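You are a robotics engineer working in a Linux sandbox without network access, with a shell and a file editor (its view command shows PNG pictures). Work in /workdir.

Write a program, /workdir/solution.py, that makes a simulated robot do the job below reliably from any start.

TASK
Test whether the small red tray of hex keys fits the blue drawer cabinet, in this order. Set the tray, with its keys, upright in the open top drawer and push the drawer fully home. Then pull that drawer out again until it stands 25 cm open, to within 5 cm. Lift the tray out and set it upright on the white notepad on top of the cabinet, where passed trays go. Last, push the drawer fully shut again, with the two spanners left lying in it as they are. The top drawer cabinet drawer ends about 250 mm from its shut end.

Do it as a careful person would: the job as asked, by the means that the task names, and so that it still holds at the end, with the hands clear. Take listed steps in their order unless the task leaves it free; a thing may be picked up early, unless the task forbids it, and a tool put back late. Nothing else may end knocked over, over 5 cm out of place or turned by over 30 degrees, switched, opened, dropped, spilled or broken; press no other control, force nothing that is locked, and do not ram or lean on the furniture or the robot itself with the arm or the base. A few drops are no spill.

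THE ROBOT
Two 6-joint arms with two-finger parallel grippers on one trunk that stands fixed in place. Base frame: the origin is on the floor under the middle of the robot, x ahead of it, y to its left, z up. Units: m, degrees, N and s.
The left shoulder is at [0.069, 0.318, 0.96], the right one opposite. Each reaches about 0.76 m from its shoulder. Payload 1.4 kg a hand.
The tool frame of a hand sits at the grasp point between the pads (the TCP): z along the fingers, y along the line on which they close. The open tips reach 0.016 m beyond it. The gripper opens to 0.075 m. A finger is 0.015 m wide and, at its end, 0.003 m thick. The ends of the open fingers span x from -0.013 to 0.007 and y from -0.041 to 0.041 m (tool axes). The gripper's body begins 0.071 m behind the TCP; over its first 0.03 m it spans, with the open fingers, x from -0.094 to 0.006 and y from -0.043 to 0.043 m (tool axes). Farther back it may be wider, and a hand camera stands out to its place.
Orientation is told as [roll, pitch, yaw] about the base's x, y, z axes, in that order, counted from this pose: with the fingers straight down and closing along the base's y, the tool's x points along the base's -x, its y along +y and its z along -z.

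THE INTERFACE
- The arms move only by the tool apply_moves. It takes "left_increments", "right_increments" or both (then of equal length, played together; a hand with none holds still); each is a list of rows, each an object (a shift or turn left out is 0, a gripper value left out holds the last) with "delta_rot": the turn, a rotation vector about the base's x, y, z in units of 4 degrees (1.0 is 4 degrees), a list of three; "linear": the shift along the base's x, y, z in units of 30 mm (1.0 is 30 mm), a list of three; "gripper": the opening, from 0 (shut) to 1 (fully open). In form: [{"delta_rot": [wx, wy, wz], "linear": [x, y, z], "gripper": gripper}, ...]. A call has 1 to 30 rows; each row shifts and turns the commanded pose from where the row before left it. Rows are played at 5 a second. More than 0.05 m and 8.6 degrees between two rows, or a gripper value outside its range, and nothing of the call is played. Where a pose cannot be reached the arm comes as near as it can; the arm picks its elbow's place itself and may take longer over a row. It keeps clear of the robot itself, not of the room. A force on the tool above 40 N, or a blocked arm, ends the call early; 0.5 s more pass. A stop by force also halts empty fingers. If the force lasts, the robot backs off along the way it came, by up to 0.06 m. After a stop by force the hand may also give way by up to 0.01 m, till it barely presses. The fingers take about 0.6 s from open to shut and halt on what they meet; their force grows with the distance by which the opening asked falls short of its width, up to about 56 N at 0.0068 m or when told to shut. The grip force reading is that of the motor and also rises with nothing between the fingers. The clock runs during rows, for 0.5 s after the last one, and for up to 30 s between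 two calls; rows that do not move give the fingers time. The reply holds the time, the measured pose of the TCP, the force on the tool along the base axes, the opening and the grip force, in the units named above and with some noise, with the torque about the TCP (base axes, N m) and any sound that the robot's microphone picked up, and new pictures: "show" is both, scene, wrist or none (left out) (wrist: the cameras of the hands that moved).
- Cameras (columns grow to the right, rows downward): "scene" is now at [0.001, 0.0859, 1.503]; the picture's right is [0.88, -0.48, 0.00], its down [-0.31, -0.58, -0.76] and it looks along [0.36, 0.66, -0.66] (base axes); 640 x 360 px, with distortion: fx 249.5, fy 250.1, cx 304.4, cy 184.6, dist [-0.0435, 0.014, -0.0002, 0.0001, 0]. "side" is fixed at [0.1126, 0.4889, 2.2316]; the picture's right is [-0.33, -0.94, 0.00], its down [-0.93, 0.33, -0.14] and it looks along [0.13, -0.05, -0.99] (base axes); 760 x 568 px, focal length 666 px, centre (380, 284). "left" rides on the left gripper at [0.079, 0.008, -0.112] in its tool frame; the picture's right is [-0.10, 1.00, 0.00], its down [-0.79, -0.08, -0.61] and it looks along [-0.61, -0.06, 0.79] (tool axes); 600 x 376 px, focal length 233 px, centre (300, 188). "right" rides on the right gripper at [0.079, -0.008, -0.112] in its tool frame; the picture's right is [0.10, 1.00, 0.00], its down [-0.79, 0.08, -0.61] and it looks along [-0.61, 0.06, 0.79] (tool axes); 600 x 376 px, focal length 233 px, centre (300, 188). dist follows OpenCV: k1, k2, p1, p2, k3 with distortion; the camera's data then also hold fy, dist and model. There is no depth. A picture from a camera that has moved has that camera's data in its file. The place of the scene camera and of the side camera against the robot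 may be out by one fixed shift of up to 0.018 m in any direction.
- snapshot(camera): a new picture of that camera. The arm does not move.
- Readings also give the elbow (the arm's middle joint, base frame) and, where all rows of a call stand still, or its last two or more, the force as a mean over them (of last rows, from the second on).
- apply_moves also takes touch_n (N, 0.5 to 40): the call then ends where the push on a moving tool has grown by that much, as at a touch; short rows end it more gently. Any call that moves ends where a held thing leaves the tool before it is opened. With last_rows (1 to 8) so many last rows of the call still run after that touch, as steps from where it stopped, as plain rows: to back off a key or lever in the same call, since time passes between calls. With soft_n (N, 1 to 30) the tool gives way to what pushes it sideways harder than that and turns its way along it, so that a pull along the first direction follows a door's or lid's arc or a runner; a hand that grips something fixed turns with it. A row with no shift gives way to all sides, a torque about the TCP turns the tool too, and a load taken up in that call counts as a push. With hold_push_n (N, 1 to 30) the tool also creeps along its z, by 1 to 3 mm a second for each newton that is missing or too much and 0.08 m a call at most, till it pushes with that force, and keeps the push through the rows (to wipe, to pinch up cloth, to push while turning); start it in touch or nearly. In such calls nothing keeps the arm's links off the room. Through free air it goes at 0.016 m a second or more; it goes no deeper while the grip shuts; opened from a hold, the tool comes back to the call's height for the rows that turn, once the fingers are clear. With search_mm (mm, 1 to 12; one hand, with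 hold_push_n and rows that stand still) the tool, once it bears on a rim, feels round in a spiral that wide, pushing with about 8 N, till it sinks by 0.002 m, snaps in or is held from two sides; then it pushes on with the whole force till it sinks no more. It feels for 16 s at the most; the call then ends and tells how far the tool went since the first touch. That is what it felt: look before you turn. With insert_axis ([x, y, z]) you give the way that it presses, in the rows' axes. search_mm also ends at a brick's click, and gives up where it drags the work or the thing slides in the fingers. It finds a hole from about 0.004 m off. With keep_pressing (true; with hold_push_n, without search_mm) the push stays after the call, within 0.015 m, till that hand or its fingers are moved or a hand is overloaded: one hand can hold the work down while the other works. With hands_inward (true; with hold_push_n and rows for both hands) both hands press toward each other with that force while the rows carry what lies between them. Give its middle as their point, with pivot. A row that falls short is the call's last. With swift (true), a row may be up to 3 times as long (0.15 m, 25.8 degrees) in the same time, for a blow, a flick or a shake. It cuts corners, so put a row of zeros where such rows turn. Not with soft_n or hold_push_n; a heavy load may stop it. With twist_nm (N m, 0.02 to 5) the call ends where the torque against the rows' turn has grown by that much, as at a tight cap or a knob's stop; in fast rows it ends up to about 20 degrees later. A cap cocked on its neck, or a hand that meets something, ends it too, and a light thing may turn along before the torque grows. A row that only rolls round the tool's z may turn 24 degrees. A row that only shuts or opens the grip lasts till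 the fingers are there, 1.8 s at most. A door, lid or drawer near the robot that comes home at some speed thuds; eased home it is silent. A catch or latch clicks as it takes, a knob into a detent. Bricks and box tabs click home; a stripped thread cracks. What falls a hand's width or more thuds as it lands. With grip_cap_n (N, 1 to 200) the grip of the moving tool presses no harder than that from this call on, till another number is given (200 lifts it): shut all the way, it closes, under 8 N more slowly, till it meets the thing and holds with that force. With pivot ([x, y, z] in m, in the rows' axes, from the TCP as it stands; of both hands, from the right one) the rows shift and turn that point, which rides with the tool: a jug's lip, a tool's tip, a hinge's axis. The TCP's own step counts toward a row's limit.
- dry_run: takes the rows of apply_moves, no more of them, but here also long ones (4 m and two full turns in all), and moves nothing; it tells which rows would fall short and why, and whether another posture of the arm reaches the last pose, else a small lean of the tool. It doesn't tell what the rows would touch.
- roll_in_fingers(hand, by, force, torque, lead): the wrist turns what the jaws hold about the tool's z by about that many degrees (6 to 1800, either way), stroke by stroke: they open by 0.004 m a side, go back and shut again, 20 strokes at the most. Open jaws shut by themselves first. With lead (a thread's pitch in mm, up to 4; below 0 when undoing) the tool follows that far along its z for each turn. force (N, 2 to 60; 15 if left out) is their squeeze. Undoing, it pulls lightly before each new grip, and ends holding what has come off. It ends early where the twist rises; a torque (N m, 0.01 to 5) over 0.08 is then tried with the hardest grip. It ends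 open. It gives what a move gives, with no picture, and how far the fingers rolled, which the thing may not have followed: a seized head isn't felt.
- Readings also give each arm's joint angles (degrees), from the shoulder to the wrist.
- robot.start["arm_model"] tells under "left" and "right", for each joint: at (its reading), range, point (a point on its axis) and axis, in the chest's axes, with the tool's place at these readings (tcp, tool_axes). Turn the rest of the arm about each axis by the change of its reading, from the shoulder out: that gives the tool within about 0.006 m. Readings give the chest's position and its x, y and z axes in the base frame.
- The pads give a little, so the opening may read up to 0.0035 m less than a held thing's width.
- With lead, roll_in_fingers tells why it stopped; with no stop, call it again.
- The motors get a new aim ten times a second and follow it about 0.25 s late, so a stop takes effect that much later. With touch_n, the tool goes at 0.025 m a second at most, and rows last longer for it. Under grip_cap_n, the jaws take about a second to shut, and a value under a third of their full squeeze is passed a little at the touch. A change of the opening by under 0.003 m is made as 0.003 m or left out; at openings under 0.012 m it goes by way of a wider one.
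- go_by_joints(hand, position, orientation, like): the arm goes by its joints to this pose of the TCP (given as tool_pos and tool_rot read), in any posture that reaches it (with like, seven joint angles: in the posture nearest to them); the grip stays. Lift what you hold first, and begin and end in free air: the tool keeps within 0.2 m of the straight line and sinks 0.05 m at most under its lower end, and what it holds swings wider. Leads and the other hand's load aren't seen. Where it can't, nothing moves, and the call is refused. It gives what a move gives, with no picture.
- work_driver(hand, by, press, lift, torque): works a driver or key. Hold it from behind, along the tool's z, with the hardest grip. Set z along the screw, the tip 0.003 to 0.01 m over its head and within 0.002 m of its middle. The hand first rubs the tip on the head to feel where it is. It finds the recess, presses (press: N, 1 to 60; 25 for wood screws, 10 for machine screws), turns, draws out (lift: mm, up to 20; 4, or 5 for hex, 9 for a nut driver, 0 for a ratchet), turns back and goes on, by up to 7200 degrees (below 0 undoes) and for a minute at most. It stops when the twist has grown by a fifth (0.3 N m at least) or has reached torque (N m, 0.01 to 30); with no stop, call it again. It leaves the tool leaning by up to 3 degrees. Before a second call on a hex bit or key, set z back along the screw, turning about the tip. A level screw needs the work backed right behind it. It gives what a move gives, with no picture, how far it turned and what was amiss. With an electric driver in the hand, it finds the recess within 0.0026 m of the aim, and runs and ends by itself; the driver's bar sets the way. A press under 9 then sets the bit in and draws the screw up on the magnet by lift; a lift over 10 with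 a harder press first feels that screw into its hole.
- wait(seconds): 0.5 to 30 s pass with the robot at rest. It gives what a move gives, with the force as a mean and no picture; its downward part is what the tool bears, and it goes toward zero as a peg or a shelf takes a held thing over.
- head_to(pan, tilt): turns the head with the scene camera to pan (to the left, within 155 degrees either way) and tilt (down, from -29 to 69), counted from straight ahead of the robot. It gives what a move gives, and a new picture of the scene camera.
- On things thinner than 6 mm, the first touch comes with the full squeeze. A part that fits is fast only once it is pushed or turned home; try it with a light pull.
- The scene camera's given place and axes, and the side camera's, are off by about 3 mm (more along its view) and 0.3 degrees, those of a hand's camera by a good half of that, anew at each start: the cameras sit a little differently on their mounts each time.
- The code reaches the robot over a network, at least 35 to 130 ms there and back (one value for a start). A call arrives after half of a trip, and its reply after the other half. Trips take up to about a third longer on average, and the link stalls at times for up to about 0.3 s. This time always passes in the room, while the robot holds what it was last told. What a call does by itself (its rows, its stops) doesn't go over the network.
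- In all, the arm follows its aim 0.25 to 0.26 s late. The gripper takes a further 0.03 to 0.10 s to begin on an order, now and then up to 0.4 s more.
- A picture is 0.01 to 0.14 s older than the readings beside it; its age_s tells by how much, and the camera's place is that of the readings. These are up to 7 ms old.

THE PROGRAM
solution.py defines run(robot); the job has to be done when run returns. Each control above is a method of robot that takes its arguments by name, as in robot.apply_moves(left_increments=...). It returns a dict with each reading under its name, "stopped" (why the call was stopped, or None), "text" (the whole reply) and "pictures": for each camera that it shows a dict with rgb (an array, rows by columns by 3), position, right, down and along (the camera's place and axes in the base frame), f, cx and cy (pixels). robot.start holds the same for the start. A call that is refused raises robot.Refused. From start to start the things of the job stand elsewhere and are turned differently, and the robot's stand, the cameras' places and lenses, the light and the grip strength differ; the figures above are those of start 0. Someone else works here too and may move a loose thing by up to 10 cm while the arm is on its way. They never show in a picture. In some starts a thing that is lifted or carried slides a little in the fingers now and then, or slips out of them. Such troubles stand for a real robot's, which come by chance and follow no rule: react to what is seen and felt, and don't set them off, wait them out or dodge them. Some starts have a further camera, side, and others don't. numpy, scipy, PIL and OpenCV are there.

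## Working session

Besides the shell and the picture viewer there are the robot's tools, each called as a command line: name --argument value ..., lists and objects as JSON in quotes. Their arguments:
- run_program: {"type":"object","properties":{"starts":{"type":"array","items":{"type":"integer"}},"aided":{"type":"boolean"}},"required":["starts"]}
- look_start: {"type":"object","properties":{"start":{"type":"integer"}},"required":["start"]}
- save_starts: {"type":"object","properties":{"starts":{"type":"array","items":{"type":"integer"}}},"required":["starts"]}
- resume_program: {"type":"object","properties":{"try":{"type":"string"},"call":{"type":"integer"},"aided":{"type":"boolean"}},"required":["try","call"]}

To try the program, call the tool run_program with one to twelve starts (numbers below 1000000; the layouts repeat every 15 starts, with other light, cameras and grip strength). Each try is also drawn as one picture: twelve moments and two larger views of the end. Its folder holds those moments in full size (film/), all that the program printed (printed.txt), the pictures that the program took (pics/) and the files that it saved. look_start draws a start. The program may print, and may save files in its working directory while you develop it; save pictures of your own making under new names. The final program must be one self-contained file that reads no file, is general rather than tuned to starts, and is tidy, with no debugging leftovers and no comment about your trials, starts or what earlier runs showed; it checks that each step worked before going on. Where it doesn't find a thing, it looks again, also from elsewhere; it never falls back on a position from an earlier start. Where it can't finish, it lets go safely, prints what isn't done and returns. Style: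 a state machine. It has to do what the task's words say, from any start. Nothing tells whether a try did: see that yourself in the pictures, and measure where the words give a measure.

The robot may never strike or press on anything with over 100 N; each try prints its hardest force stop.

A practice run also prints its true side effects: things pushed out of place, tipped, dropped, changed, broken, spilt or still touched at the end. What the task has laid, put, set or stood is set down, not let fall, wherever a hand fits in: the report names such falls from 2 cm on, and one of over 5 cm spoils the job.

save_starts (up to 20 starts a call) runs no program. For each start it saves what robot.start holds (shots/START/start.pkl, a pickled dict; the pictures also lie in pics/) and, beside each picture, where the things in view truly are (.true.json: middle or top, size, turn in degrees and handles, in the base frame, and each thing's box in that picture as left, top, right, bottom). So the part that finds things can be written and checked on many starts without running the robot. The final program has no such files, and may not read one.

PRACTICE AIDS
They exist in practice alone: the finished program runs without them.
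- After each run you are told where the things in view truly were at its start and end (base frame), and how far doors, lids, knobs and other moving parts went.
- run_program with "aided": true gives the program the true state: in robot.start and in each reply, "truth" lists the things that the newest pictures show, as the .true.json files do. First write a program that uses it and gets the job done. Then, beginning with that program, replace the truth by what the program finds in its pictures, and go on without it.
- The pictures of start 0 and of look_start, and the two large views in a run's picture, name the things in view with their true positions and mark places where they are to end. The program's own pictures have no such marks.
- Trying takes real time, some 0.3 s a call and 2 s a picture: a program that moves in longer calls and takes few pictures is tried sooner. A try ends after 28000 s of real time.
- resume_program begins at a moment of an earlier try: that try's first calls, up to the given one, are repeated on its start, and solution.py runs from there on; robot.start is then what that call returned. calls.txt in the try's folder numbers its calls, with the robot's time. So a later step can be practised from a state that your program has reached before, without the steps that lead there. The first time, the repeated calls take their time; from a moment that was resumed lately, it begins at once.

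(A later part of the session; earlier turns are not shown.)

```bash
cd /workdir && cat src/e_job.py
```

```text
# ---------------------------------------------------------------------------------------------------------
# The job
# ---------------------------------------------------------------------------------------------------------
class State(enum.Enum):
    FOLD = "fold the arms"
    LOOK = "find the cabinet, the tray and the notepad"
    STOW = "set the tray in the drawer"
    PUSH = "push the drawer home"
    PULL = "pull the drawer out"
    PASS = "set the tray on the notepad"
    NUDGE = "slide the tray to the notepad's middle"
    DONE = "done"


class Job:
    """Every action leads back to LOOK, which checks what was achieved and chooses what comes next."""

    MOST_TRIES = {State.LOOK: 40, State.PUSH: 6, State.PULL: 5}
    HEAD_SWEEP = [(pan, 38) for pan in (0, 55, -55, 110, -110)]

    def __init__(self, robot):
        self.robot, self.belief = robot, Belief()
        self.arms = [Arm(robot, side) for side in ("left", "right")]
        self.arm = None
        self.mount = self.gaze = self.eye = None
        self.clutter = self.taken = None
        self.stowed = self.tested = self.reopened = False
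        self.short = 0.0
        self.tries = dict.fromkeys(State, 0)

    def run(self):
        actions = {State.FOLD: self.fold, State.LOOK: self.look, State.STOW: self.stow, State.PUSH: self.push,
                   State.PULL: self.pull, State.PASS: self.pass_tray, State.NUDGE: self.nudge}
        state = State.FOLD
        while state is not State.DONE:
            self.tries[state] += 1
            if self.tries[state] > self.MOST_TRIES.get(state, 7):
                print(f"Not done: could not {state.value}, so the job ends there.")
                return
            try:
                state = actions[state]() or State.LOOK
            except (Trouble, self.robot.Refused) as trouble:
                print(f"While trying to {state.value}: {trouble}.")
                self.let_go()
                state = State.LOOK
        print("Done: the tray fits the drawer and stands on the notepad, and the drawer is shut.")

    # What is known

    @property
    def opening(self):
        return -(invert(self.belief.pose("cabinet")) @ self.belief.pose("drawer"))[1, 3]

    def obstacles(self, *names):
        idle = [Box(flat(*arm.base, arm.q[0]), [-0.22, -0.06, -0.1], [0.24, 0.06, 0.4])
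                for arm in self.arms if arm is not self.arm]
        return TRUNK + idle + self.belief.boxes("cabinet", *names) + room_boxes(self.belief.pose("cabinet"))

    def round_tray(self):
        """What the hand has to keep clear of while it handles the tray."""
        return self.obstacles("drawer", "pad") + rim_boxes(self.belief.pose("drawer"))

    def tray_on_pad(self):
        """Whether the tray stands on the notepad, as near to its middle as the arm can bring it."""
        off = place_of(invert(self.belief.pose("pad")) @ self.belief.pose("tray"))
        return off[2] > 0 and length(off[:2]) < ON_PAD + self.short and (np.abs(off[:2]) < PAD[:2] / 2 - 0.015).all()

    def lay_tray(self, pose, spread, turn_spread, askew=False):
        """Believes the tray to lie at about this place, on whatever bears it there, or askew on something unknown."""
        if pose[2, 3] < BEAM_Z:
            pose, rocking = levelled(pose, FLOOR_Z), 0.3
        elif "pad" in self.belief.anchors and distance_to(self.belief.boxes("pad"), apply(pose, tray_points())).min() < 0.02:
            pad = self.belief.pose("pad")
            pose, rocking = resting(pose, pad), 0.2 if length((place_of(pose) - place_of(pad))[:2]) < 0.035 else 1.5
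        else:
            pose, rocking = levelled(pose, TOP_Z), 0.2
        if askew:
            pose, rocking = shifted(pose, 0.005 * UP), 5.0
        self.belief.holding = False
        self.belief.put("tray", pose, [spread, spread, 0.001 * rocking, rocking, rocking, turn_spread])

    # Looking

    def hand_view(self):
        """A picture of the hand's camera, and a function that fits the belief to it and tells if parts were found."""
        arm, belief = self.arm, self.belief
        view = View(self.robot.snapshot(camera=arm.side)["pictures"][arm.side])
        tool = view.pose @ invert(self.mount)
        for points in (finger_points(arm.gap, 1), finger_points(arm.gap, -1), palm_points(arm.gap)):
            view.hide(apply(tool, points), 2)
        belief.note_motion()

        def shows(*names):
            found = belief.fit(view, lambda x: belief.tool(x) @ self.mount @ belief.deviation("lens", x), names)
            arm.error = belief.arm_error(belief.mean)
            return found

        return view, shows

    def hand_look(self, *names):
        """Corrects the belief, and with it the arm's posture, by the hand's camera, which has to show these parts."""
        if not self.hand_view()[1](*names):
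            raise Trouble(f"the hand's camera does not show the {' and the '.join(names)} as expected")

    def head_view(self, pan_tilt=None):
        """The same for the head's camera."""
        reply = self.robot.head_to(pan=pan_tilt[0], tilt=pan_tilt[1]) if pan_tilt else self.robot.snapshot(camera="scene")
        view = View(reply["pictures"]["scene"])
        given = view.pose
        for arm in self.arms:
            tool, joints, motor = arm.chain(arm.q)
            for link in zip(joints, joints[1:] + [motor]):
                view.hide(np.array(link), 0.045 * view.focal[0] / length(link[1] - place_of(given)))
            hand = [palm_points(arm.gap), HAND_BALLS[:, :3], finger_points(arm.gap, 1), finger_points(arm.gap, -1)]
            view.hide(np.vstack([motor, apply(tool, np.vstack(hand))]), 8)
        view.pose = self.belief.head_camera(given, self.belief.mean)
        return view, lambda *names: self.belief.fit(view, lambda x: self.belief.head_camera(given, x), names)

    def find_cabinet(self):
        """Searches with the head, and notes how it is turned to face the cabinet."""
        for pan_tilt in [None] + self.HEAD_SWEEP:
            view, _ = self.head_view(pan_tilt)
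            cabinet = search_cabinet(view)
            if cabinet is None:
                continue
            sight = apply(cabinet, [[0.05, 0, TOP_Z]])[0] - place_of(view.pose)
            self.gaze = np.array([bearing(sight), np.degrees(np.arcsin(-unit(sight)[2]))])
            view, shows = self.head_view(self.gaze.tolist())
            self.eye = place_of(view.pose)
            self.belief.put("cabinet", cabinet, [0.03, 0.03, 0, 0, 0, 3])
            self.belief.put("drawer", frame([0, -search_opening(view, cabinet), 0]), [0, 0.02, 0, 0, 0, 0])
            if shows("cabinet"):
                return
            self.belief.anchors.clear()
        raise Trouble("the cabinet is not in sight")

    def surveys(self):
        """Views of the cabinet: by the head, by the head turned a little, and by the hand from above."""
        arm, cabinet = self.arm, self.belief.pose("cabinet")
        arm.travel(plan_parking(arm, self.obstacles(), cabinet, self.eye), self.obstacles("drawer", "pad", "tray"))
        for change in ([0, 0], [12, -8]):
            yield self.head_view((self.gaze + change).tolist())
        for side in (0.1, -0.1):
            heading = bearing(apply(cabinet, [[0, side, 0]])[0] - arm.base)
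            above = hand_pose(FINGER_END, arm.base + turn(2, heading) @ [0.5, 0, 0.18], heading, 25)
            arm.travel(arm.inverse(above), self.obstacles("drawer", "pad", "tray"))
            yield self.hand_view()

    def find(self, name, view, shows, earlier=None):
        """Searches a view for the notepad or the tray, and else tries an earlier place. Tells whether it shows."""
        belief, cabinet = self.belief, self.belief.pose("cabinet")
        belief.anchors.pop(name, None)
        found = search_pad(view, cabinet) if name == "pad" else search_tray(view, cabinet, belief.boxes())
        for pose, askew in ((found, False), (earlier, False), (found if name == "tray" else None, True)):
            if pose is None:
                continue
            if name == "pad":
                belief.put(name, pose, [0.008, 0.008, 0, 0, 0, 5])
            else:
                self.lay_tray(pose, 0.008, 5, askew)
            if shows(name):
                return True
            del belief.anchors[name]
        return False

    def find_all(self, view, shows):
        """Finds the drawer, the notepad and the tray anew. Gives the names of those that do not show."""
        belief = self.belief
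        earlier = {name: belief.pose(name) for name in ("pad", "tray") if name in belief.anchors}
        for name in earlier:
            del belief.anchors[name]
        shows("cabinet")
        belief.put("drawer", frame([0, -search_opening(view, belief.pose("cabinet")), 0]), [0, 0.01, 0, 0, 0, 0])
        found = {"drawer": shows("drawer")}
        found.update({name: self.find(name, view, shows, earlier.get(name)) for name in ("pad", "tray")})
        if found["tray"] and not found["pad"] and self.find("pad", view, shows, earlier.get("pad")):
            found.update(pad=True, tray=self.find("tray", view, shows, belief.pose("tray")))
        if self.clutter is None and found["drawer"] and self.opening > TEST_OPENING - 0.05:
            self.clutter = clutter_map(view, belief.pose("drawer"), belief.boxes("cabinet", "drawer"))
        return [name for name in found if not found[name]]

    # Moving

    def check_hold(self, width):
        if abs(self.arm.gap - width) > 0.008 or self.arm.gap < 0.0005:
            raise Trouble("the fingers do not hold the tray")

    def take(self, grip, gap, width):
        """Comes down to the tray, looking at each stage, and grips it."""
        arm, belief = self.arm, self.belief
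        arm.set_gap(gap)
        arm.travel(arm.inverse(backed(belief.pose("tray") @ grip, *HOVER)), self.obstacles("drawer", "pad", "tray"))
        for back, up in (HOVER, (0.012, 0.016), (0, 0)):
            for _ in range(4):
                arm.settle(backed(belief.pose("tray") @ grip, back, up))
                belief.loosen("tray", [0.002, 0.002, 0, 0, 0, 1])
                self.hand_look("tray")
                miss = place_of(invert(backed(belief.pose("tray") @ grip, back, up)) @ arm.pose)
                if back == HOVER[0] or (abs(miss[1]) < 0.002 and length(miss) < 0.003):
                    break
        if length(miss) > 0.006:
            raise Trouble("the fingers do not get round the tray")
        held = invert(arm.pose) @ belief.pose("tray")
        arm.set_gap(0.0)
        self.check_hold(width)
        self.taken = grip, belief.pose("tray")
        belief.put("tray", held, [0.002, 0.002, 0.002, 1, 2, 2])
        belief.holding = True

    def hold_over(self, place, grip):
        """Brings the held tray over a place and looks at it. Gives the grip as it now is, for the tray may slide."""
        arm, belief = self.arm, self.belief
        hanging = (arm.pose @ invert(grip))[2, 3] - apply(belief.pose("tray"), tray_points())[:, 2].min()
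        over = levelled(place, place[2, 3] + max(hanging - 0.003, 0)) @ grip
        arm.glide(over)
        arm.settle(over, within=0.003)
        self.check_hold(TRAY[1])
        belief.loosen("tray", [0.003, 0.002, 0.002, 1, 3, 1])
        self.hand_view()[1]("tray")
        seen = invert(belief.pose("tray")) @ arm.pose
        swivel = bearing(seen[:3, 1]) - bearing(grip[:3, 1])
        return frame(apply(seen, [FINGER_CORNER])[0], turn(2, swivel) @ grip[:3, :3]) @ frame(-FINGER_CORNER)

    def carry(self, grip, goal):
        """Lifts the tray and carries it across till it is over a goal. Gives the grip as it then is."""
        grip = self.hold_over(levelled(self.belief.pose("tray"), CARRY_Z), grip)
        return self.hold_over(levelled(goal, CARRY_Z), grip)

    def set_down(self, grip, goal):
        """Lowers the tray till it is borne, opens the fingers and takes the hand away."""
        arm = self.arm
        if self.belief.pose("tray")[2, 3] - goal[2, 3] > 0.06:
            grip = self.hold_over(shifted(goal, 0.02 * UP), grip)
        arm.glide(shifted(goal @ grip, -0.005 * UP), speed=0.02)
        self.release()

    def release(self):
        arm, tray = self.arm, self.belief.pose("tray")
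        arm.set_gap(FULL_GAP if arm.gap > 0.03 else PINCH_GAP)
        self.lay_tray(tray, 0.005, 3)
        arm.glide(backed(arm.pose, 0.01, 0.02), backed(arm.pose, *HOVER), speed=0.04)

    def put_back(self):
        grip, origin = self.taken
        self.set_down(self.carry(grip, origin), origin)

    def lower_here(self):
        self.arm.press_on(-0.015 * UP, most=15)
        self.release()

    def let_go(self):
        """After trouble: sets down a tray that is still held, opens the fingers and backs away."""
        arm, belief = self.arm, self.belief
        if arm is None:
            return
        for way in (self.put_back, self.lower_here) if arm.gap > 0.03 else (self.lower_here,):
            if belief.holding and arm.gripping:
                with contextlib.suppress(Trouble, self.robot.Refused):
                    way()
        if belief.holding:
            self.lay_tray(belief.pose("tray"), 0.02, 10)
        with contextlib.suppress(Trouble, self.robot.Refused):
            if arm.gripping:
                arm.set_gap(min(FULL_GAP, arm.gap + 0.02))
            arm.glide(backed(arm.pose, 0.03), speed=0.04)

    # The states

    def fold(self):
        """Lifts each hand straight out of whatever it hangs in, then draws it in."""
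        for arm in self.arms:
            lifts = [shifted(arm.pose, height * UP) for height in np.arange(0.02, 0.12, 0.01)]
            arm.glide(max((pose for pose in lifts if arm.ease(pose) > 0.008), key=lambda pose: pose[2, 3], default=arm.pose))
            drawn_in = FOLDED + arm.q * [1, 0, 0, 0, 0, 0]
            aside = FOLDED + [np.sign(arm.base[1]) * 50, 0, 0, 0, 0, 0]
            arm.follow(np.vstack([np.linspace(arm.q, drawn_in, 20), np.linspace(drawn_in, aside, 20)]), speed=0.17)

    def look(self):
        belief = self.belief
        if self.arm is None:
            self.find_cabinet()
            middle = apply(belief.pose("cabinet"), [[0.1, 0.1, TOP_Z]])[0]
            self.arm = belief.arm = min(self.arms, key=lambda arm: length(arm.base - middle))
            self.arm.error = belief.arm_error(belief.mean)
            self.mount = (invert(Arm(self.robot, self.arm.side).read_pose)
                          @ camera_pose(self.robot.start["pictures"][self.arm.side]))
        for view, shows in self.surveys():
            missing = self.find_all(view, shows)
            if self.stowed and self.opening < TEST_OPENING - 0.05 and "tray" in missing:
                missing.remove("tray")
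            if not missing:
                return self.next_state()
        raise Trouble(f"the {' and the '.join(missing)} cannot be seen")

    def next_state(self):
        shut, open_enough = self.opening < 0.004, -0.006 < self.opening - TEST_OPENING < 0.04
        if "tray" in self.belief.anchors:
            self.stowed = self.belief.pose("tray")[2, 3] < BEAM_Z
        if not self.tested:
            if not self.stowed:
                return State.STOW if self.opening > TEST_OPENING - 0.015 else State.PULL
            if not shut:
                return State.PUSH
            self.tested = True
        self.reopened |= open_enough
        if not self.reopened or (self.stowed and not open_enough):
            return State.PULL
        if not self.tray_on_pad():
            tray, ahead, aside = way_to_pad(self.arm, self.belief.pose("tray"), self.belief.pose("pad"))
            return State.NUDGE if tray[2, 3] > TOP_Z + 0.002 and abs(aside) < 0.4 * ahead + 0.008 else State.PASS
        return State.DONE if shut else State.PUSH

    def turn_tray(self):
        """Slides the tray round by an end wall, to where the hand can take it by its sides."""
        belief = self.belief

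        def cost_of(goals):
            if self.stowed:
                busy = self.clutter(apply(goals, tray_points(0.015))).mean(1)
                return np.where(within_drawer(goals, belief.pose("drawer")), 2 * busy, np.inf)
            return np.where(on_bare_top(goals, belief.pose("cabinet"), belief.pose("pad")), 0, np.inf)

        plan = plan_turning(self.arm, self.round_tray(), belief.pose("tray"), cost_of)
        if plan is None:
            raise Trouble("the tray is out of reach")
        grip, goal = plan
        self.take(grip, PINCH_GAP, TRAY_WALL)
        z = belief.pose("tray")[2, 3] + 0.003
        self.arm.glide(levelled(belief.pose("tray"), z) @ grip, levelled(goal, z) @ grip, speed=0.03)
        self.set_down(grip, goal)

    def stow(self):
        belief = self.belief
        plan = plan_stowing(self.arm, self.round_tray(), belief.pose("tray"), belief.pose("drawer"), self.clutter)
        if plan is None:
            return self.turn_tray()
        grip, goal = plan
        self.take(grip, FULL_GAP, TRAY[1])
        self.set_down(self.carry(grip, goal), goal)

    def face_rail(self, gap):
        """Brings the hand before the drawer's rail. Gives its pose at the rail's face and the way into the cabinet."""
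        arm, belief = self.arm, self.belief
        at_rail = plan_drawer_hand(arm, self.obstacles(), belief.pose("cabinet"), self.opening)
        before = shifted(at_rail, [0, -STAND_OFF, 0])
        arm.set_gap(gap)
        arm.travel(arm.inverse(belief.pose("drawer") @ before), self.obstacles("drawer", "pad", "tray"))
        self.hand_look()
        arm.settle(belief.pose("drawer") @ before, within=0.002)
        self.hand_look()
        return belief.pose("drawer") @ at_rail, belief.pose("cabinet")[:3, 1]

    def slid_drawer(self, opening):
        self.belief.put("drawer", frame([0, -opening, 0]), [0, 0.02, 0, 0, 0, 0])
        if self.stowed:
            self.belief.anchors.pop("tray", None)

    def push(self):
        arm = self.arm
        at_rail, inward = self.face_rail(0.0)
        home = shifted(at_rail, self.opening * inward)
        arm.glide(at_rail, speed=0.03)
        self.slid_drawer(0.0)
        arm.glide(home, speed=0.06)
        arm.press_on(0.007 * inward, most=6)
        arm.glide(shifted(home, -1.5 * STAND_OFF * inward), speed=0.05)

    def pull(self):
        arm = self.arm
        at_rail, inward = self.face_rail(FULL_GAP)
        arm.settle(shifted(at_rail, RAIL_BITE * inward), within=0.003)
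        arm.set_gap(0.0)
        if abs(arm.gap - np.ptp(RAIL_Z)) > 0.008:
            raise Trouble("the fingers do not hold the rail")
        goal = shifted(arm.pose, (self.opening - PULLED) * inward)
        self.slid_drawer(PULLED)
        arm.glide(goal, speed=0.06)
        arm.settle(goal, within=0.005)
        arm.set_gap(FULL_GAP)
        arm.glide(shifted(arm.pose, -(RAIL_BITE + STAND_OFF) * inward), speed=0.05)

    def pass_tray(self):
        belief = self.belief
        plan = plan_passing(self.arm, self.round_tray(), belief.pose("tray"), belief.pose("pad"))
        if plan is None:
            return self.turn_tray()
        grip, goal = plan
        self.take(grip, FULL_GAP, TRAY[1])
        grip = self.carry(grip, goal)
        view, shows = self.hand_view()
        if not shows("pad") and (self.find("pad", view, shows) or self.find("pad", *self.head_view())):
            goal = plan_place(self.arm, self.round_tray(), belief.pose("pad"), grip)
            grip = self.carry(grip, goal)
        self.set_down(grip, goal)

    def nudge(self):
        """Pushes the tray's near end with the shut fingertips, in short strokes that steer it to the middle."""
        arm, belief = self.arm, self.belief
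        axes, self.short = plan_nudge(arm, self.obstacles("drawer", "pad"), belief.pose("tray"), belief.pose("pad"))
        stroke = plan_stroke(arm, belief.pose("tray"), belief.pose("pad"), self.short)
        arm.set_gap(0.0)
        for count in range(6):
            start, end, _ = frame(stroke, axes) @ frame(-FINGER_END)
            if count == 0:
                arm.travel(arm.inverse(backed(start, 0.02, 0.02)), self.obstacles("drawer", "pad", "tray"))
            else:
                arm.settle(start)
                arm.glide(end, speed=0.02)
                arm.glide(backed(arm.pose, 0.006, 0.012), backed(arm.pose, 0.02, 0.012), speed=0.04)
                way = stroke[1] - stroke[0]
                self.lay_tray(shifted(belief.pose("tray"), way - RUN_UP * unit(way)), 0.006, 5)
            belief.loosen("pad", [0.001, 0.001, 0, 0, 0, 0.5])
            self.hand_look("tray", "pad")
            stroke = plan_stroke(arm, belief.pose("tray"), belief.pose("pad"), self.short)
            if length(stroke[1] - stroke[0]) < RUN_UP + 0.008:
                break


def run(robot):
    Job(robot).run()
```

```bash
cd /workdir && cat src/b_kin.py && cat src/d_plan.py
```

```text
# ---------------------------------------------------------------------------------------------------------
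# The arms
# ---------------------------------------------------------------------------------------------------------
UPPER_ARM, FOREARM, FOREARM_BEND, HAND_LINK = 0.264, 0.25224, 13.76, 0.074
WRIST_TO_TCP = np.array([0.044, 0.0, 0.1663])
FULL_GAP = 0.075
FINGER_CORNER, FINGER_END = np.array([0.007, 0.0, 0.016]), np.array([-0.002, 0.0, 0.016])
HAND_BALLS = np.array([[0.086, 0.009, -0.1215, 0.0145], [0.086, -0.009, -0.1215, 0.0145], [0.05, 0, -0.1215, 0.008],
                       [0.015, 0, -0.1215, 0.008], [-0.088, 0, -0.108, 0.018], [-0.044, 0, -0.12, 0.032],
                       [-0.044, 0, -0.15, 0.032], [-0.044, 0, -0.18, 0.034]])
TRUNK = [Box(np.eye(4), [-0.07, -0.41, 0.0], [0.17, 0.41, 0.90]),
         Box(np.eye(4), [-0.07, -0.04, 0.0], [0.01, 0.04, 1.6]),
         Box(np.eye(4), [-0.12, -0.13, 1.42], [0.12, 0.13, 1.7])]
FOLDED = np.array([0.0, -45.0, 115.0, 70.0, 0.0, 0.0])
FOLDS = np.array([FOLDED[1:4], (-15, 95, 45), (5, 70, 30), (10, 90, -10), (45, 45, 10)])
FRICTION, MOST_SAG = np.array([0.18, 0.56, 0.32, 0.27, 0.25, 0.25]), 5.0


def finger_points(gap, side):
    """Points on the edges of one finger, in the tool frame, from its end to its root."""
    points = []
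    for f in (0.0, 0.15, 0.3, 0.5, 0.75, 1.0):
        for x, thickening in ((FINGER_CORNER[0], 0.024), (-0.011 - 0.08 * f, 0.01)):
            points += [[x, side * (gap / 2 + y), FINGER_END[2] - 0.082 * f] for y in (0, 0.003 + thickening * f)]
    return np.array(points)


def palm_points(gap):
    """Points on the gripper's body, with the fingers' carriages that slide out of it."""
    half = max(0.05, gap / 2 + 0.035)
    return np.array(list(itertools.product((-0.094, -0.044, 0.006), (-half, -0.025, 0.025, half), (-0.071, -0.1))))


def hand_pose(point, at, heading, lean, roll=0.0):
    """The tool with one of its points at a place, leaning from straight down toward a heading, then rolled."""
    return frame(at, turn(2, heading) @ turn(1, -np.asarray(lean)) @ FINGERS_DOWN @ turn(2, roll)) @ frame(-point)


def backed(tool, back, up=0.0):
    return shifted(tool, up * UP - back * tool[..., :3, 2])


class Kinematics:
    """Six angles, counted alike for both arms: swing, shoulder, elbow, wrist pitch, wrist yaw and roll."""

    def __init__(self, start, side):
        model = start["arm_model"][side]
        ranges = np.array([ends for ends in model["range"] if ends[1] > ends[0]])
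        signs = [-1, 1, 1, 1, -1, -1] if side == "left" else 1
        self.limits = np.sort((ranges.T - [0, 0, 0, 0, 90, 0]) * signs, axis=0)
        self.limits[0, 2] = FOREARM_BEND + 6
        swing, shoulder = np.add(model["point"][:2], start["chest position"])
        self.base = np.array([swing[0], swing[1], shoulder[2]])
        self.offset = length((shoulder - swing)[:2])
        self.error = np.zeros(6)

    def chain(self, q):
        """The tool's frame, the shoulder, elbow and wrist, and the wrist's outer motor."""
        swing, shoulder, elbow, pitch, yaw, roll = np.moveaxis(np.radians(q)[..., None], -2, 0)
        out = np.cos(swing) * [1, 0, 0] + np.sin(swing) * [0, 1, 0]

        def along(angle):
            return np.sin(angle) * out + np.cos(angle) * UP

        joints = [self.base + self.offset * out]
        joints.append(joints[0] + UPPER_ARM * along(shoulder))
        joints.append(joints[1] + FOREARM * along(shoulder + elbow - np.radians(FOREARM_BEND)))
        link, axis = along(shoulder + elbow + pitch), along(shoulder + elbow + pitch + np.pi / 2)
        z = np.cos(yaw) * link - np.sin(yaw) * np.cross(UP, out)
        x = np.cos(roll) * axis + np.sin(roll) * np.cross(z, axis)
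        axes = np.stack([x, np.cross(z, x), z], -1)
        centre = joints[2] + HAND_LINK * link
        return frame(centre + axes @ WRIST_TO_TCP, axes), joints, centre - 0.06 * axis - 0.015 * link

    def forward(self, q):
        return self.chain(q)[0]

    def solve(self, tool):
        """The angles for a tool frame, and how much farther the arm could stretch there."""
        centre = place_of(tool) - tool[..., :3, :3] @ WRIST_TO_TCP - self.base
        out = unit(centre * [1, 1, 0])
        x, z = tool[..., :3, 0], tool[..., :3, 2]
        link = wrap(np.arctan2(dot(z, out), z[..., 2]) - 0.75 * np.pi, 2 * np.pi) + 0.75 * np.pi
        axis = np.cos(link)[..., None] * out - np.sin(link)[..., None] * UP
        r = dot(centre, out) - self.offset - HAND_LINK * np.sin(link)
        h = centre[..., 2] - HAND_LINK * np.cos(link)
        bend = np.arccos(np.clip((r * r + h * h - UPPER_ARM ** 2 - FOREARM ** 2) / (2 * UPPER_ARM * FOREARM), -1, 1))
        shoulder = np.arctan2(r, h) - np.arctan2(FOREARM * np.sin(bend), UPPER_ARM + FOREARM * np.cos(bend))
        elbow = bend + np.radians(FOREARM_BEND)
        q = np.stack([np.arctan2(out[..., 1], out[..., 0]), shoulder, elbow, link - shoulder - elbow,
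                      -np.arcsin(np.clip(dot(z, np.cross(UP, out)), -1, 1)),
                      np.arctan2(dot(x, np.cross(z, axis)), dot(x, axis))], -1)
        return np.degrees(q), UPPER_ARM + FOREARM - np.hypot(r, h)

    def inverse(self, tool):
        return self.solve(tool)[0]

    def ease(self, tool):
        """How far a tool frame lies within reach, in metres of stretch; a degree of joint range counts 2 mm."""
        q, stretch = self.solve(tool)
        spare = np.minimum(q - self.error - self.limits[0], self.limits[1] - q + self.error).min(-1)
        return np.where(stretch < 0, stretch - 0.015, np.minimum(stretch, 0.002 * spare))

    def balls(self, q, gap, finger_ends=True):
        """The centres and radii of balls that stand for the arm; the ends of the fingers may be left out."""
        tool, (shoulder, elbow, wrist), motor = self.chain(q)
        corners = np.vstack([finger_points(gap, s)[0 if finger_ends else 12:] for s in (1, -1)] + [palm_points(gap)])
        links = [motor] + [elbow + f * (wrist - elbow) for f in np.linspace(0, 1, 6)]
        links += [elbow + f * (shoulder - elbow) for f in (0.2, 0.4, 0.6)]
        centres = np.concatenate([apply(tool, np.vstack([corners, HAND_BALLS[:, :3]])), np.stack(links, -2)], -2)
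        return centres, np.concatenate([np.zeros(len(corners)), HAND_BALLS[:, 3], np.full(len(links), 0.042)])

    def clearance(self, q, boxes, gap=FULL_GAP, finger_ends=True):
        centres, radii = self.balls(q, gap, finger_ends)
        return (distance_to(boxes, centres) - radii).min(-1)

    def margins(self, tools, boxes, gap=FULL_GAP):
        """Ease and clearance for each of some sequences of tool frames, at the worst of the sequence."""
        ease = self.ease(tools).min(-1)
        room = np.where(ease > 0, np.inf, -1.0).ravel()
        for stage in np.swapaxes(tools.reshape(len(room), -1, 4, 4), 0, 1):
            free = np.flatnonzero(room > 0)
            for some in np.split(free, range(200, len(free), 200)):
                room[some] = np.minimum(room[some], self.clearance(self.inverse(stage[some]), boxes, gap, False))
        return ease, room.reshape(ease.shape)

    def route(self, start, goal, boxes, gap):
        """The shortest way from posture to posture that keeps clear of the boxes, through a few likely ones."""
        ends = np.array([start, goal])
        nodes = [start, goal]
        for tool, (back, up) in itertools.product(self.forward(ends), itertools.product((0, .025, .08), (0, .06, .12))):
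            if back + up > 0 and self.ease(backed(tool, back, up)) > 0.003:
                nodes.append(self.inverse(backed(tool, back, up)))
        for swing, fold, end in itertools.product(np.linspace(start[0], goal[0], 3), FOLDS, ends):
            nodes.append([swing, *fold, *end[4:]])
        nodes = np.array(nodes)
        costs = length((nodes[:, None] - nodes) * [1.3, 1.3, 1, 0.7, 0.5, 0.3]) + 5
        at_ends = self.clearance(ends, boxes, gap) - 0.003
        ways = {}
        while True:
            previous = dijkstra(costs, indices=1, return_predecessors=True)[1]
            if previous[0] < 0:
                raise Trouble("there is no free way for the arm")
            legs = [(0, previous[0])]
            while legs[-1][1] != 1:
                legs.append((legs[-1][1], previous[legs[-1][1]]))
            for a, b in set(legs) - set(ways):
                way = ways[a, b] = np.linspace(nodes[a], nodes[b], int(np.abs(nodes[a] - nodes[b]).max() / 2) + 2)
                away = np.maximum(np.abs(way[:, None] - ends).max(-1) - 8, 0)
                wanted = np.minimum((at_ends + 0.0007 * away).min(-1), 0.03)
                if (self.clearance(way, boxes, gap) < wanted).any():
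                    costs[a, b] = costs[b, a] = np.inf
            if all(np.isfinite(costs[leg]) for leg in legs):
                return np.vstack([ways[leg] for leg in legs])


class Arm(Kinematics):
    """Moves one arm. Postures are the true ones: the readings plus the error that the hand camera has shown."""

    def __init__(self, robot, side):
        super().__init__(robot.start, side)
        self.robot, self.side, self.reply = robot, side, robot.start
        self.aim, self.gap_asked, self.lead = self.read_pose, self.gap, np.zeros(6)

    @property
    def read_pose(self):
        rotation = Rotation.from_euler("xyz", self.reply[self.side + "_tool_rot"], degrees=True).as_matrix()
        return frame(self.reply[self.side + "_tool_pos"], rotation @ FINGERS_DOWN)

    @property
    def gap(self):
        return self.reply[self.side + "_finger_gap"]

    @property
    def gripping(self):
        return self.gap_asked == 0 and self.gap > 0.001

    @property
    def q(self):
        return self.inverse(self.read_pose) + self.error

    @property
    def pose(self):
        return self.forward(self.q)

    def play(self, aims):
        """Plays one call of rows through these commanded frames."""
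        frames = np.concatenate([self.aim[None], aims])
        shifts, turns = np.diff(place_of(frames), axis=0) / 0.03, rotation_between(frames[:-1], frames[1:]) / 4
        rows = [{"linear": shift.tolist(), "delta_rot": spin.tolist(), "gripper": min(self.gap_asked / FULL_GAP, 1)}
                for shift, spin in zip(shifts, turns)]
        self.reply = self.robot.apply_moves(**{self.side + "_increments": rows})
        self.aim, stopped = aims[-1], self.reply["stopped"]
        if stopped or length(place_of(self.read_pose) - place_of(self.aim)) > 0.07:
            self.rest()
            raise Trouble(f"the {self.side} arm was stopped: {stopped or 'the rows fell short'}")

    def rest(self):
        """Commands the pose that the arm has, so that it presses on nothing and its command is known again."""
        self.aim, self.lead = self.read_pose, np.zeros(6)
        position, orientation, like = (self.reply[f"{self.side}_{name}"] for name in ("tool_pos", "tool_rot", "joint angles"))
        self.reply = self.robot.go_by_joints(hand=self.side, position=position, orientation=orientation, like=like)

    def follow(self, path, speed, correcting=False):
        """Goes along postures, easing in and out, at a top speed in m/s."""
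        path = np.vstack([self.q, path])
        frames = self.forward(path)
        steps = np.maximum(length(np.diff(place_of(frames), axis=0)),
                           0.005 * length(rotation_between(frames[:-1], frames[1:])))
        covered = np.concatenate([[0], np.cumsum(steps + 1e-9)])
        count = int(covered[-1] / (0.2 * speed) * np.pi / 2) + 2
        calls = -(-count // 29)
        t = (1 - np.cos(np.linspace(0, np.pi, -(-count // calls) + 1)[1:])) / 2
        for call in range(calls):
            at = np.concatenate([[call], call + t, [call + 1]]) / calls * covered[-1]
            postures = np.transpose([np.interp(at, covered, joint) for joint in path.T])
            self.play(self.aims_for(postures, loaded=self.gripping or (correcting and covered[-1] < 0.015)))

    def aims_for(self, postures, loaded):
        """Commands that lead each joint by its friction, the way that it moves, and by what a load bends it."""
        beyond = self.inverse(self.aim) - self.inverse(self.read_pose) - self.lead
        sag, commands = np.clip(beyond, -MOST_SAG, MOST_SAG) * loaded, []
        for before, posture in zip(postures, postures[1:]):
            self.lead = np.clip(self.lead + 5 * (posture - before), -FRICTION, FRICTION)
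            beyond = beyond + np.clip(sag - beyond, -1.5, 1.5)
            commands.append(posture - self.error + self.lead + beyond)
        return self.forward(np.clip(commands, *self.limits))

    def glide(self, *targets, speed=0.08, correcting=False):
        """Goes in straight lines through tool frames."""
        frames = np.concatenate([blend(a, b, 12)[1:] for a, b in zip((self.pose,) + targets, targets)])
        if self.ease(frames).min() < min(self.ease(self.pose) - 0.002, -0.004):
            raise Trouble("the way is out of the arm's reach")
        self.follow(self.inverse(frames), speed, correcting)

    def settle(self, target, within=0.0018):
        """Goes to a tool frame and corrects what the soft joints leave over. They are least sure of the height."""
        for _ in range(4):
            miss = (place_of(self.pose) - place_of(target)) * [1, 1, 0.5]
            if length(miss) < within and length(rotation_between(self.pose, target)) < 1.5:
                break
            self.glide(target, speed=0.06, correcting=True)

    def press_on(self, step, most):
        """Moves the command on in steps for as long as the hand follows. The soft joints keep the push gentle."""
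        for _ in range(most):
            before = place_of(self.pose)
            self.play(blend(self.aim, shifted(self.aim, step), 5)[1:])
            if dot(place_of(self.pose) - before, unit(step)) < 0.25 * length(step):
                return

    def travel(self, goal, boxes):
        self.follow(self.route(self.q, goal, boxes, self.gap), speed=0.17)

    def set_gap(self, gap):
        self.gap_asked = gap
        self.play(np.array([self.aim] * 4))


# ---------------------------------------------------------------------------------------------------------
# Planning. A grip is the tool's pose in the tray's frame, with the fingers leaning along the tray's x or y.
# ---------------------------------------------------------------------------------------------------------
HALF_TURNS = flat(0, 0, 0, np.array([0, 180]))
GRIP_HEIGHT, PINCH_HEIGHT, PINCH_GAP = 0.004, 0.008, 0.018
CARRY_Z = TOP_Z + PAD[2] + 0.022
HOVER = (0.035, 0.025)
RAIL_BITE, STAND_OFF, PULLED = 0.022, 0.022, TEST_OPENING + 0.012
PUSH_HEIGHT, RUN_UP, ON_PAD = 0.008, 0.012, 0.018


def width_grips():
    """Grips across the tray's width, and how much each one adds to the reach of upright fingers."""
    back, lean = grid((0.0, 0.022, 0.04), (10, 25, 35, 43, 50))
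    return hand_pose(FINGER_CORNER, vector(-back, 0, GRIP_HEIGHT), 0, lean), back + 0.0045 * lean


def wall_grips():
    """Pinches of an end wall."""
    end, lean = grid((-1, 1), (10, 25, 35, 43, 50))
    return hand_pose(FINGER_CORNER, vector(end * (TRAY[0] - TRAY_WALL) / 2, 0, PINCH_HEIGHT), 90, lean)


def tray_points(margin=0.0):
    x, y = grid(*(np.linspace(-1, 1, count) * (size / 2 + margin) for size, count in zip(TRAY, (13, 7))))
    return vector(x, y, 0)


def resting(tray, pad):
    """The tray as it comes to lie at this place on the cabinet's top, where the notepad may bear it."""
    points = tray_points(-0.003)
    on_pad = (np.abs(apply(invert(pad) @ levelled(tray, TOP_Z), points)[:, :2]) < PAD[:2] / 2).all(1)
    a, b, z = linprog([0, 0, 1], -(points + UP), -PAD[2] * on_pad, bounds=(None, None)).x
    return levelled(tray, TOP_Z + z) @ frame(rotation=turn(1, -np.degrees(a)) @ turn(0, np.degrees(b)))


def raised(tools, tray_z, heights):
    return np.stack([shifted(tools, (z - tray_z) * UP) for z in heights], -3)


def comfort(ease, room):
    """Higher is better; minus infinity where the arm cannot reach or has no room."""
    return np.where((ease > 0.004) & (room > 0.005), np.minimum(ease, 0.02) + 2 * np.minimum(room, 0.016), -np.inf)


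def grip_comfort(arm, boxes, trays, grips):
    """For each tray pose and grip, how well the hand can come down to the tray and lift it above the cabinet."""
    tools, z = trays[..., None, :, :] @ grips, trays[..., 2, 3].mean()
    heights = np.linspace(z, CARRY_Z, 2 if z > BEAM_Z else 5)
    return comfort(*arm.margins(np.concatenate([raised(tools, z, heights), backed(tools, *HOVER)[..., None, :, :]], -3),
                                boxes))


def first_carry(arm, boxes, scores, tray, goals, grips, height=CARRY_Z):
    """The best-scored (half turn, goal, grip) whose way across is free too."""
    for index in np.argsort(-scores, axis=None)[:60]:
        half, goal, grip = np.unravel_index(index, scores.shape)
        if not np.isfinite(scores[half, goal, grip]):
            break
        way = blend(*(levelled(pose, height) @ grips[grip] for pose in (tray @ HALF_TURNS[half], goals[goal])), 10)
        if np.isfinite(comfort(*arm.margins(way[None], boxes))[0]):
            return HALF_TURNS[half] @ grips[grip], goals[goal] @ HALF_TURNS[half]
    return None


def within_drawer(trays, drawer):
    """Whether trays lie in the part of the drawer that stands out, with room for the fingers round them."""
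    x, y, _ = np.moveaxis(apply(invert(drawer) @ trays, tray_points(0.018)), -1, 0)
    return ((np.abs(x) < INSIDE_HALF) & (y > FRONT_THICK + 0.01) & (y < TEST_OPENING)).all(1)


def on_bare_top(trays, cabinet, pad):
    x, y, _ = np.moveaxis(apply(invert(cabinet) @ trays, tray_points(0.012)), -1, 0)
    apart = distance_to(pad_boxes(pad), apply(trays, tray_points()))
    return ((np.abs(x) < HALF_WIDTH - RIM) & (y > 0) & (y < DEPTH) & (apart > 0.015)).all(1)


def plan_stowing(arm, boxes, tray, drawer, clutter):
    """A grip and a bare spot of the drawer from where the tray can later be taken with a long reach."""
    grips, gain = width_grips()
    x, y, yaw = grid(np.arange(-0.24, 0.25, 0.015), np.arange(0.06, TEST_OPENING - 0.04, 0.015), np.arange(0, 360, 10))
    spots = drawer @ flat(x, y, FLOOR_Z, yaw)
    spots = spots[np.abs(wrap(yaw_of(spots) - bearing(place_of(spots) - arm.base))) < 50]
    spots = spots[within_drawer(spots, drawer)]
    here = grip_comfort(arm, boxes, tray @ HALF_TURNS, grips)
    if not np.isfinite(here).any():
        return None
    busy = clutter(apply(spots, np.vstack([tray_points(0.015), tray_points()[:35] - [0.06, 0, 0]]))).mean(1)
    spots, busy = spots[busy < busy.min() + 0.03], busy[busy < busy.min() + 0.03]
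    there = grip_comfort(arm, boxes, spots, grips)
    worth = (there + gain).max(1) - 2 * busy - 0.04 * length(place_of(spots) - place_of(tray))
    scores = here[:, None] + (there + worth[:, None]) + 0.15 * grips[:, 0, 3]
    return first_carry(arm, boxes, scores, tray, spots, grips)


def plan_turning(arm, boxes, tray, cost_of):
    """A pinch and a nearby place where the tray lies better for a grip across its width."""
    x, y, yaw = grid(np.arange(-0.1, 0.101, 0.02), np.arange(-0.1, 0.101, 0.02), np.arange(-75, 76, 15))
    z = TOP_Z if tray[2, 3] > BEAM_Z else FLOOR_Z
    goals = flat(tray[0, 3] + x, tray[1, 3] + y, z, yaw_of(tray) + yaw)
    effort = cost_of(goals) + 0.1 * np.hypot(x, y) + 0.0001 * np.abs(yaw)
    goals, effort = goals[np.isfinite(effort)], effort[np.isfinite(effort)]
    if not len(goals):
        return None
    goals, pinches = np.concatenate([goals, goals @ HALF_TURNS[1]]), wall_grips()
    grips, gain = width_grips()
    afterwards = (grip_comfort(arm, boxes, goals, grips) + gain * (z == FLOOR_Z)).reshape(2, len(effort), -1).max((0, 2))
    scores = grip_comfort(arm, boxes, tray @ HALF_TURNS, pinches)[:, None] + grip_comfort(arm, boxes, goals, pinches)
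    scores += np.tile(2 * afterwards - effort, 2)[:, None]
    scores[0, len(effort):] = scores[1, :len(effort)] = -np.inf
    return first_carry(arm, boxes, scores, tray, goals, pinches, tray[2, 3] + 0.003)


def places_at_pad(arm, boxes, pad, grips):
    """Places on or short of the notepad's middle, with the tray pointing at it, and their worth for each grip."""
    yaw, short = grid(bearing(place_of(pad) - arm.base) + np.arange(-40, 41, 5), np.arange(0, 0.15, 0.004))
    goals = flat(pad[0, 3], pad[1, 3], TOP_Z + PAD[2], yaw) @ frame(vector(-short, 0, 0))
    askew = np.abs(wrap(yaw - yaw_of(pad) - 90, 180))
    ease, room = arm.margins(raised(goals[:, None] @ grips, TOP_Z + PAD[2], (TOP_Z + PAD[2], CARRY_Z)), boxes)
    far_end = apply(invert(pad) @ goals, vector(TRAY[0] / 2 - 0.006, np.linspace(-0.022, 0.022, 5), 0))
    borne = (np.abs(far_end[..., :2]) < PAD[:2] / 2).all(-1).mean(-1)
    cost = np.where(borne > 0.5, 3 * short + 0.0002 * askew - 0.03 * borne, np.inf)
    return goals, comfort(ease - 0.003, room) - np.where(short < 0.03, 3 * short + 0.0002 * askew - 0.03, cost)[:, None]


def plan_passing(arm, boxes, tray, pad):
    """A grip and a place as near to the notepad's middle as the arm reaches."""
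    grips = width_grips()[0]
    goals, there = places_at_pad(arm, boxes, pad, grips)
    scores = grip_comfort(arm, boxes, tray @ HALF_TURNS, grips)[:, None] + there + 0.15 * grips[:, 0, 3]
    return first_carry(arm, boxes, scores, tray, goals, grips)


def plan_place(arm, boxes, pad, grip):
    """The same place for a tray that is already held."""
    half = HALF_TURNS[int(grip[0, 2] < 0)]
    goals, worth = places_at_pad(arm, boxes, pad, (half @ grip)[None])
    if not np.isfinite(worth.max()):
        raise Trouble("the notepad is out of reach")
    return goals[worth.argmax()] @ half


def way_to_pad(arm, tray, pad):
    """The tray's frame with x pointing away from the arm, and how far ahead and aside the notepad's middle is."""
    tray = tray @ HALF_TURNS[int(dot(tray[:3, 0], place_of(tray) - arm.base) < 0)]
    return (tray, *place_of(invert(tray) @ pad)[:2])


def plan_stroke(arm, tray, pad, short):
    """Where the fingertips start and end the next push on the tray, and where they will be after the last one."""
    tray, ahead, aside = way_to_pad(arm, tray, pad)
    steer, left = np.clip(aside / max(ahead, 0.02), -0.4, 0.4), max(ahead - short, 0)
    contact = np.array([-TRAY[0] / 2, -0.04 * steer, PUSH_HEIGHT])
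    stroke = apply(tray, contact + np.outer([-RUN_UP, min(left, 0.03), left], unit(np.array([1, steer, 0]))))
    stroke[2, 2] = TOP_Z + PAD[2] + PUSH_HEIGHT
    return stroke


def plan_nudge(arm, boxes, tray, pad):
    """The turn of the shut hand that pushes the tray best, and how far short of the notepad's middle it must stop."""
    aside, lean, roll = (values[:, None] for values in grid((-15, 0, 15), (45, 52, 58, 63), (-90, 90)))
    for short in np.arange(0, 0.05, 0.005):
        stroke = plan_stroke(arm, tray, pad, short)
        tools = hand_pose(FINGER_END, stroke, bearing(stroke[1] - stroke[0]) + aside, lean, roll)
        turning = np.abs(arm.inverse(tools[:, 0])[:, 5] - arm.q[5])
        scores = comfort(*arm.margins(tools, boxes, 0.0)) - 0.0005 * np.abs(aside[:, 0]) - 0.0001 * turning
        if np.isfinite(scores.max()):
            return tools[scores.argmax(), 0, :3, :3], short
    raise Trouble("the notepad is out of reach")


def plan_parking(arm, boxes, cabinet, eye):
    """The posture in which the arm hides the least of the cabinet's top and drawer from the head."""
    postures = np.array([[swing, *fold, 0, 0] for swing in range(-130, 131, 10) for fold in FOLDS])
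    postures = postures[arm.clearance(postures, boxes) > 0.04]
    x, y = grid(np.linspace(-HALF_WIDTH, HALF_WIDTH, 9), np.linspace(-0.3, DEPTH, 9))
    sights = unit(apply(cabinet, vector(x, y, np.where(y < 0, SIDE_Z, TOP_Z))) - eye)
    centres, radii = arm.balls(postures, FULL_GAP)
    hidden = (length(np.cross((centres - eye)[:, :, None], sights)) < radii[:, None] + 0.03).any(1).mean(1)
    return postures[(hidden + 0.0004 * np.abs(postures[:, 0] - yaw_of(cabinet) - 90) + 0.0001 * postures[:, 1]).argmin()]


def plan_drawer_hand(arm, boxes, cabinet, opening):
    """The pose, in the drawer's frame, of the level hand with its fingertips at the face of the rail."""
    x, aside, roll = grid(np.arange(-0.24, 0.25, 0.03), np.arange(-45, 46, 5), (-90, 90))
    tools = hand_pose(FINGER_END, vector(x, -RAIL_OUT, np.mean(RAIL_Z)), 90 + aside, 90, roll)
    stages = np.stack([shifted(tools, [0, y, 0]) for y in (RAIL_BITE, -STAND_OFF)], 1)
    scores = -0.0008 * np.abs(aside) - 0.03 * np.abs(x)
    for out in np.linspace(0, max(opening, PULLED), 3):
        drawer = cabinet @ frame([0, -out, 0])
        ease, room = arm.margins(drawer @ stages, boxes + drawer_boxes(drawer))
        scores = scores + comfort(ease - 0.004, room - 0.002)
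    if not np.isfinite(scores.max()):
        raise Trouble("the drawer's rail is out of reach")
    return tools[scores.argmax()]
```

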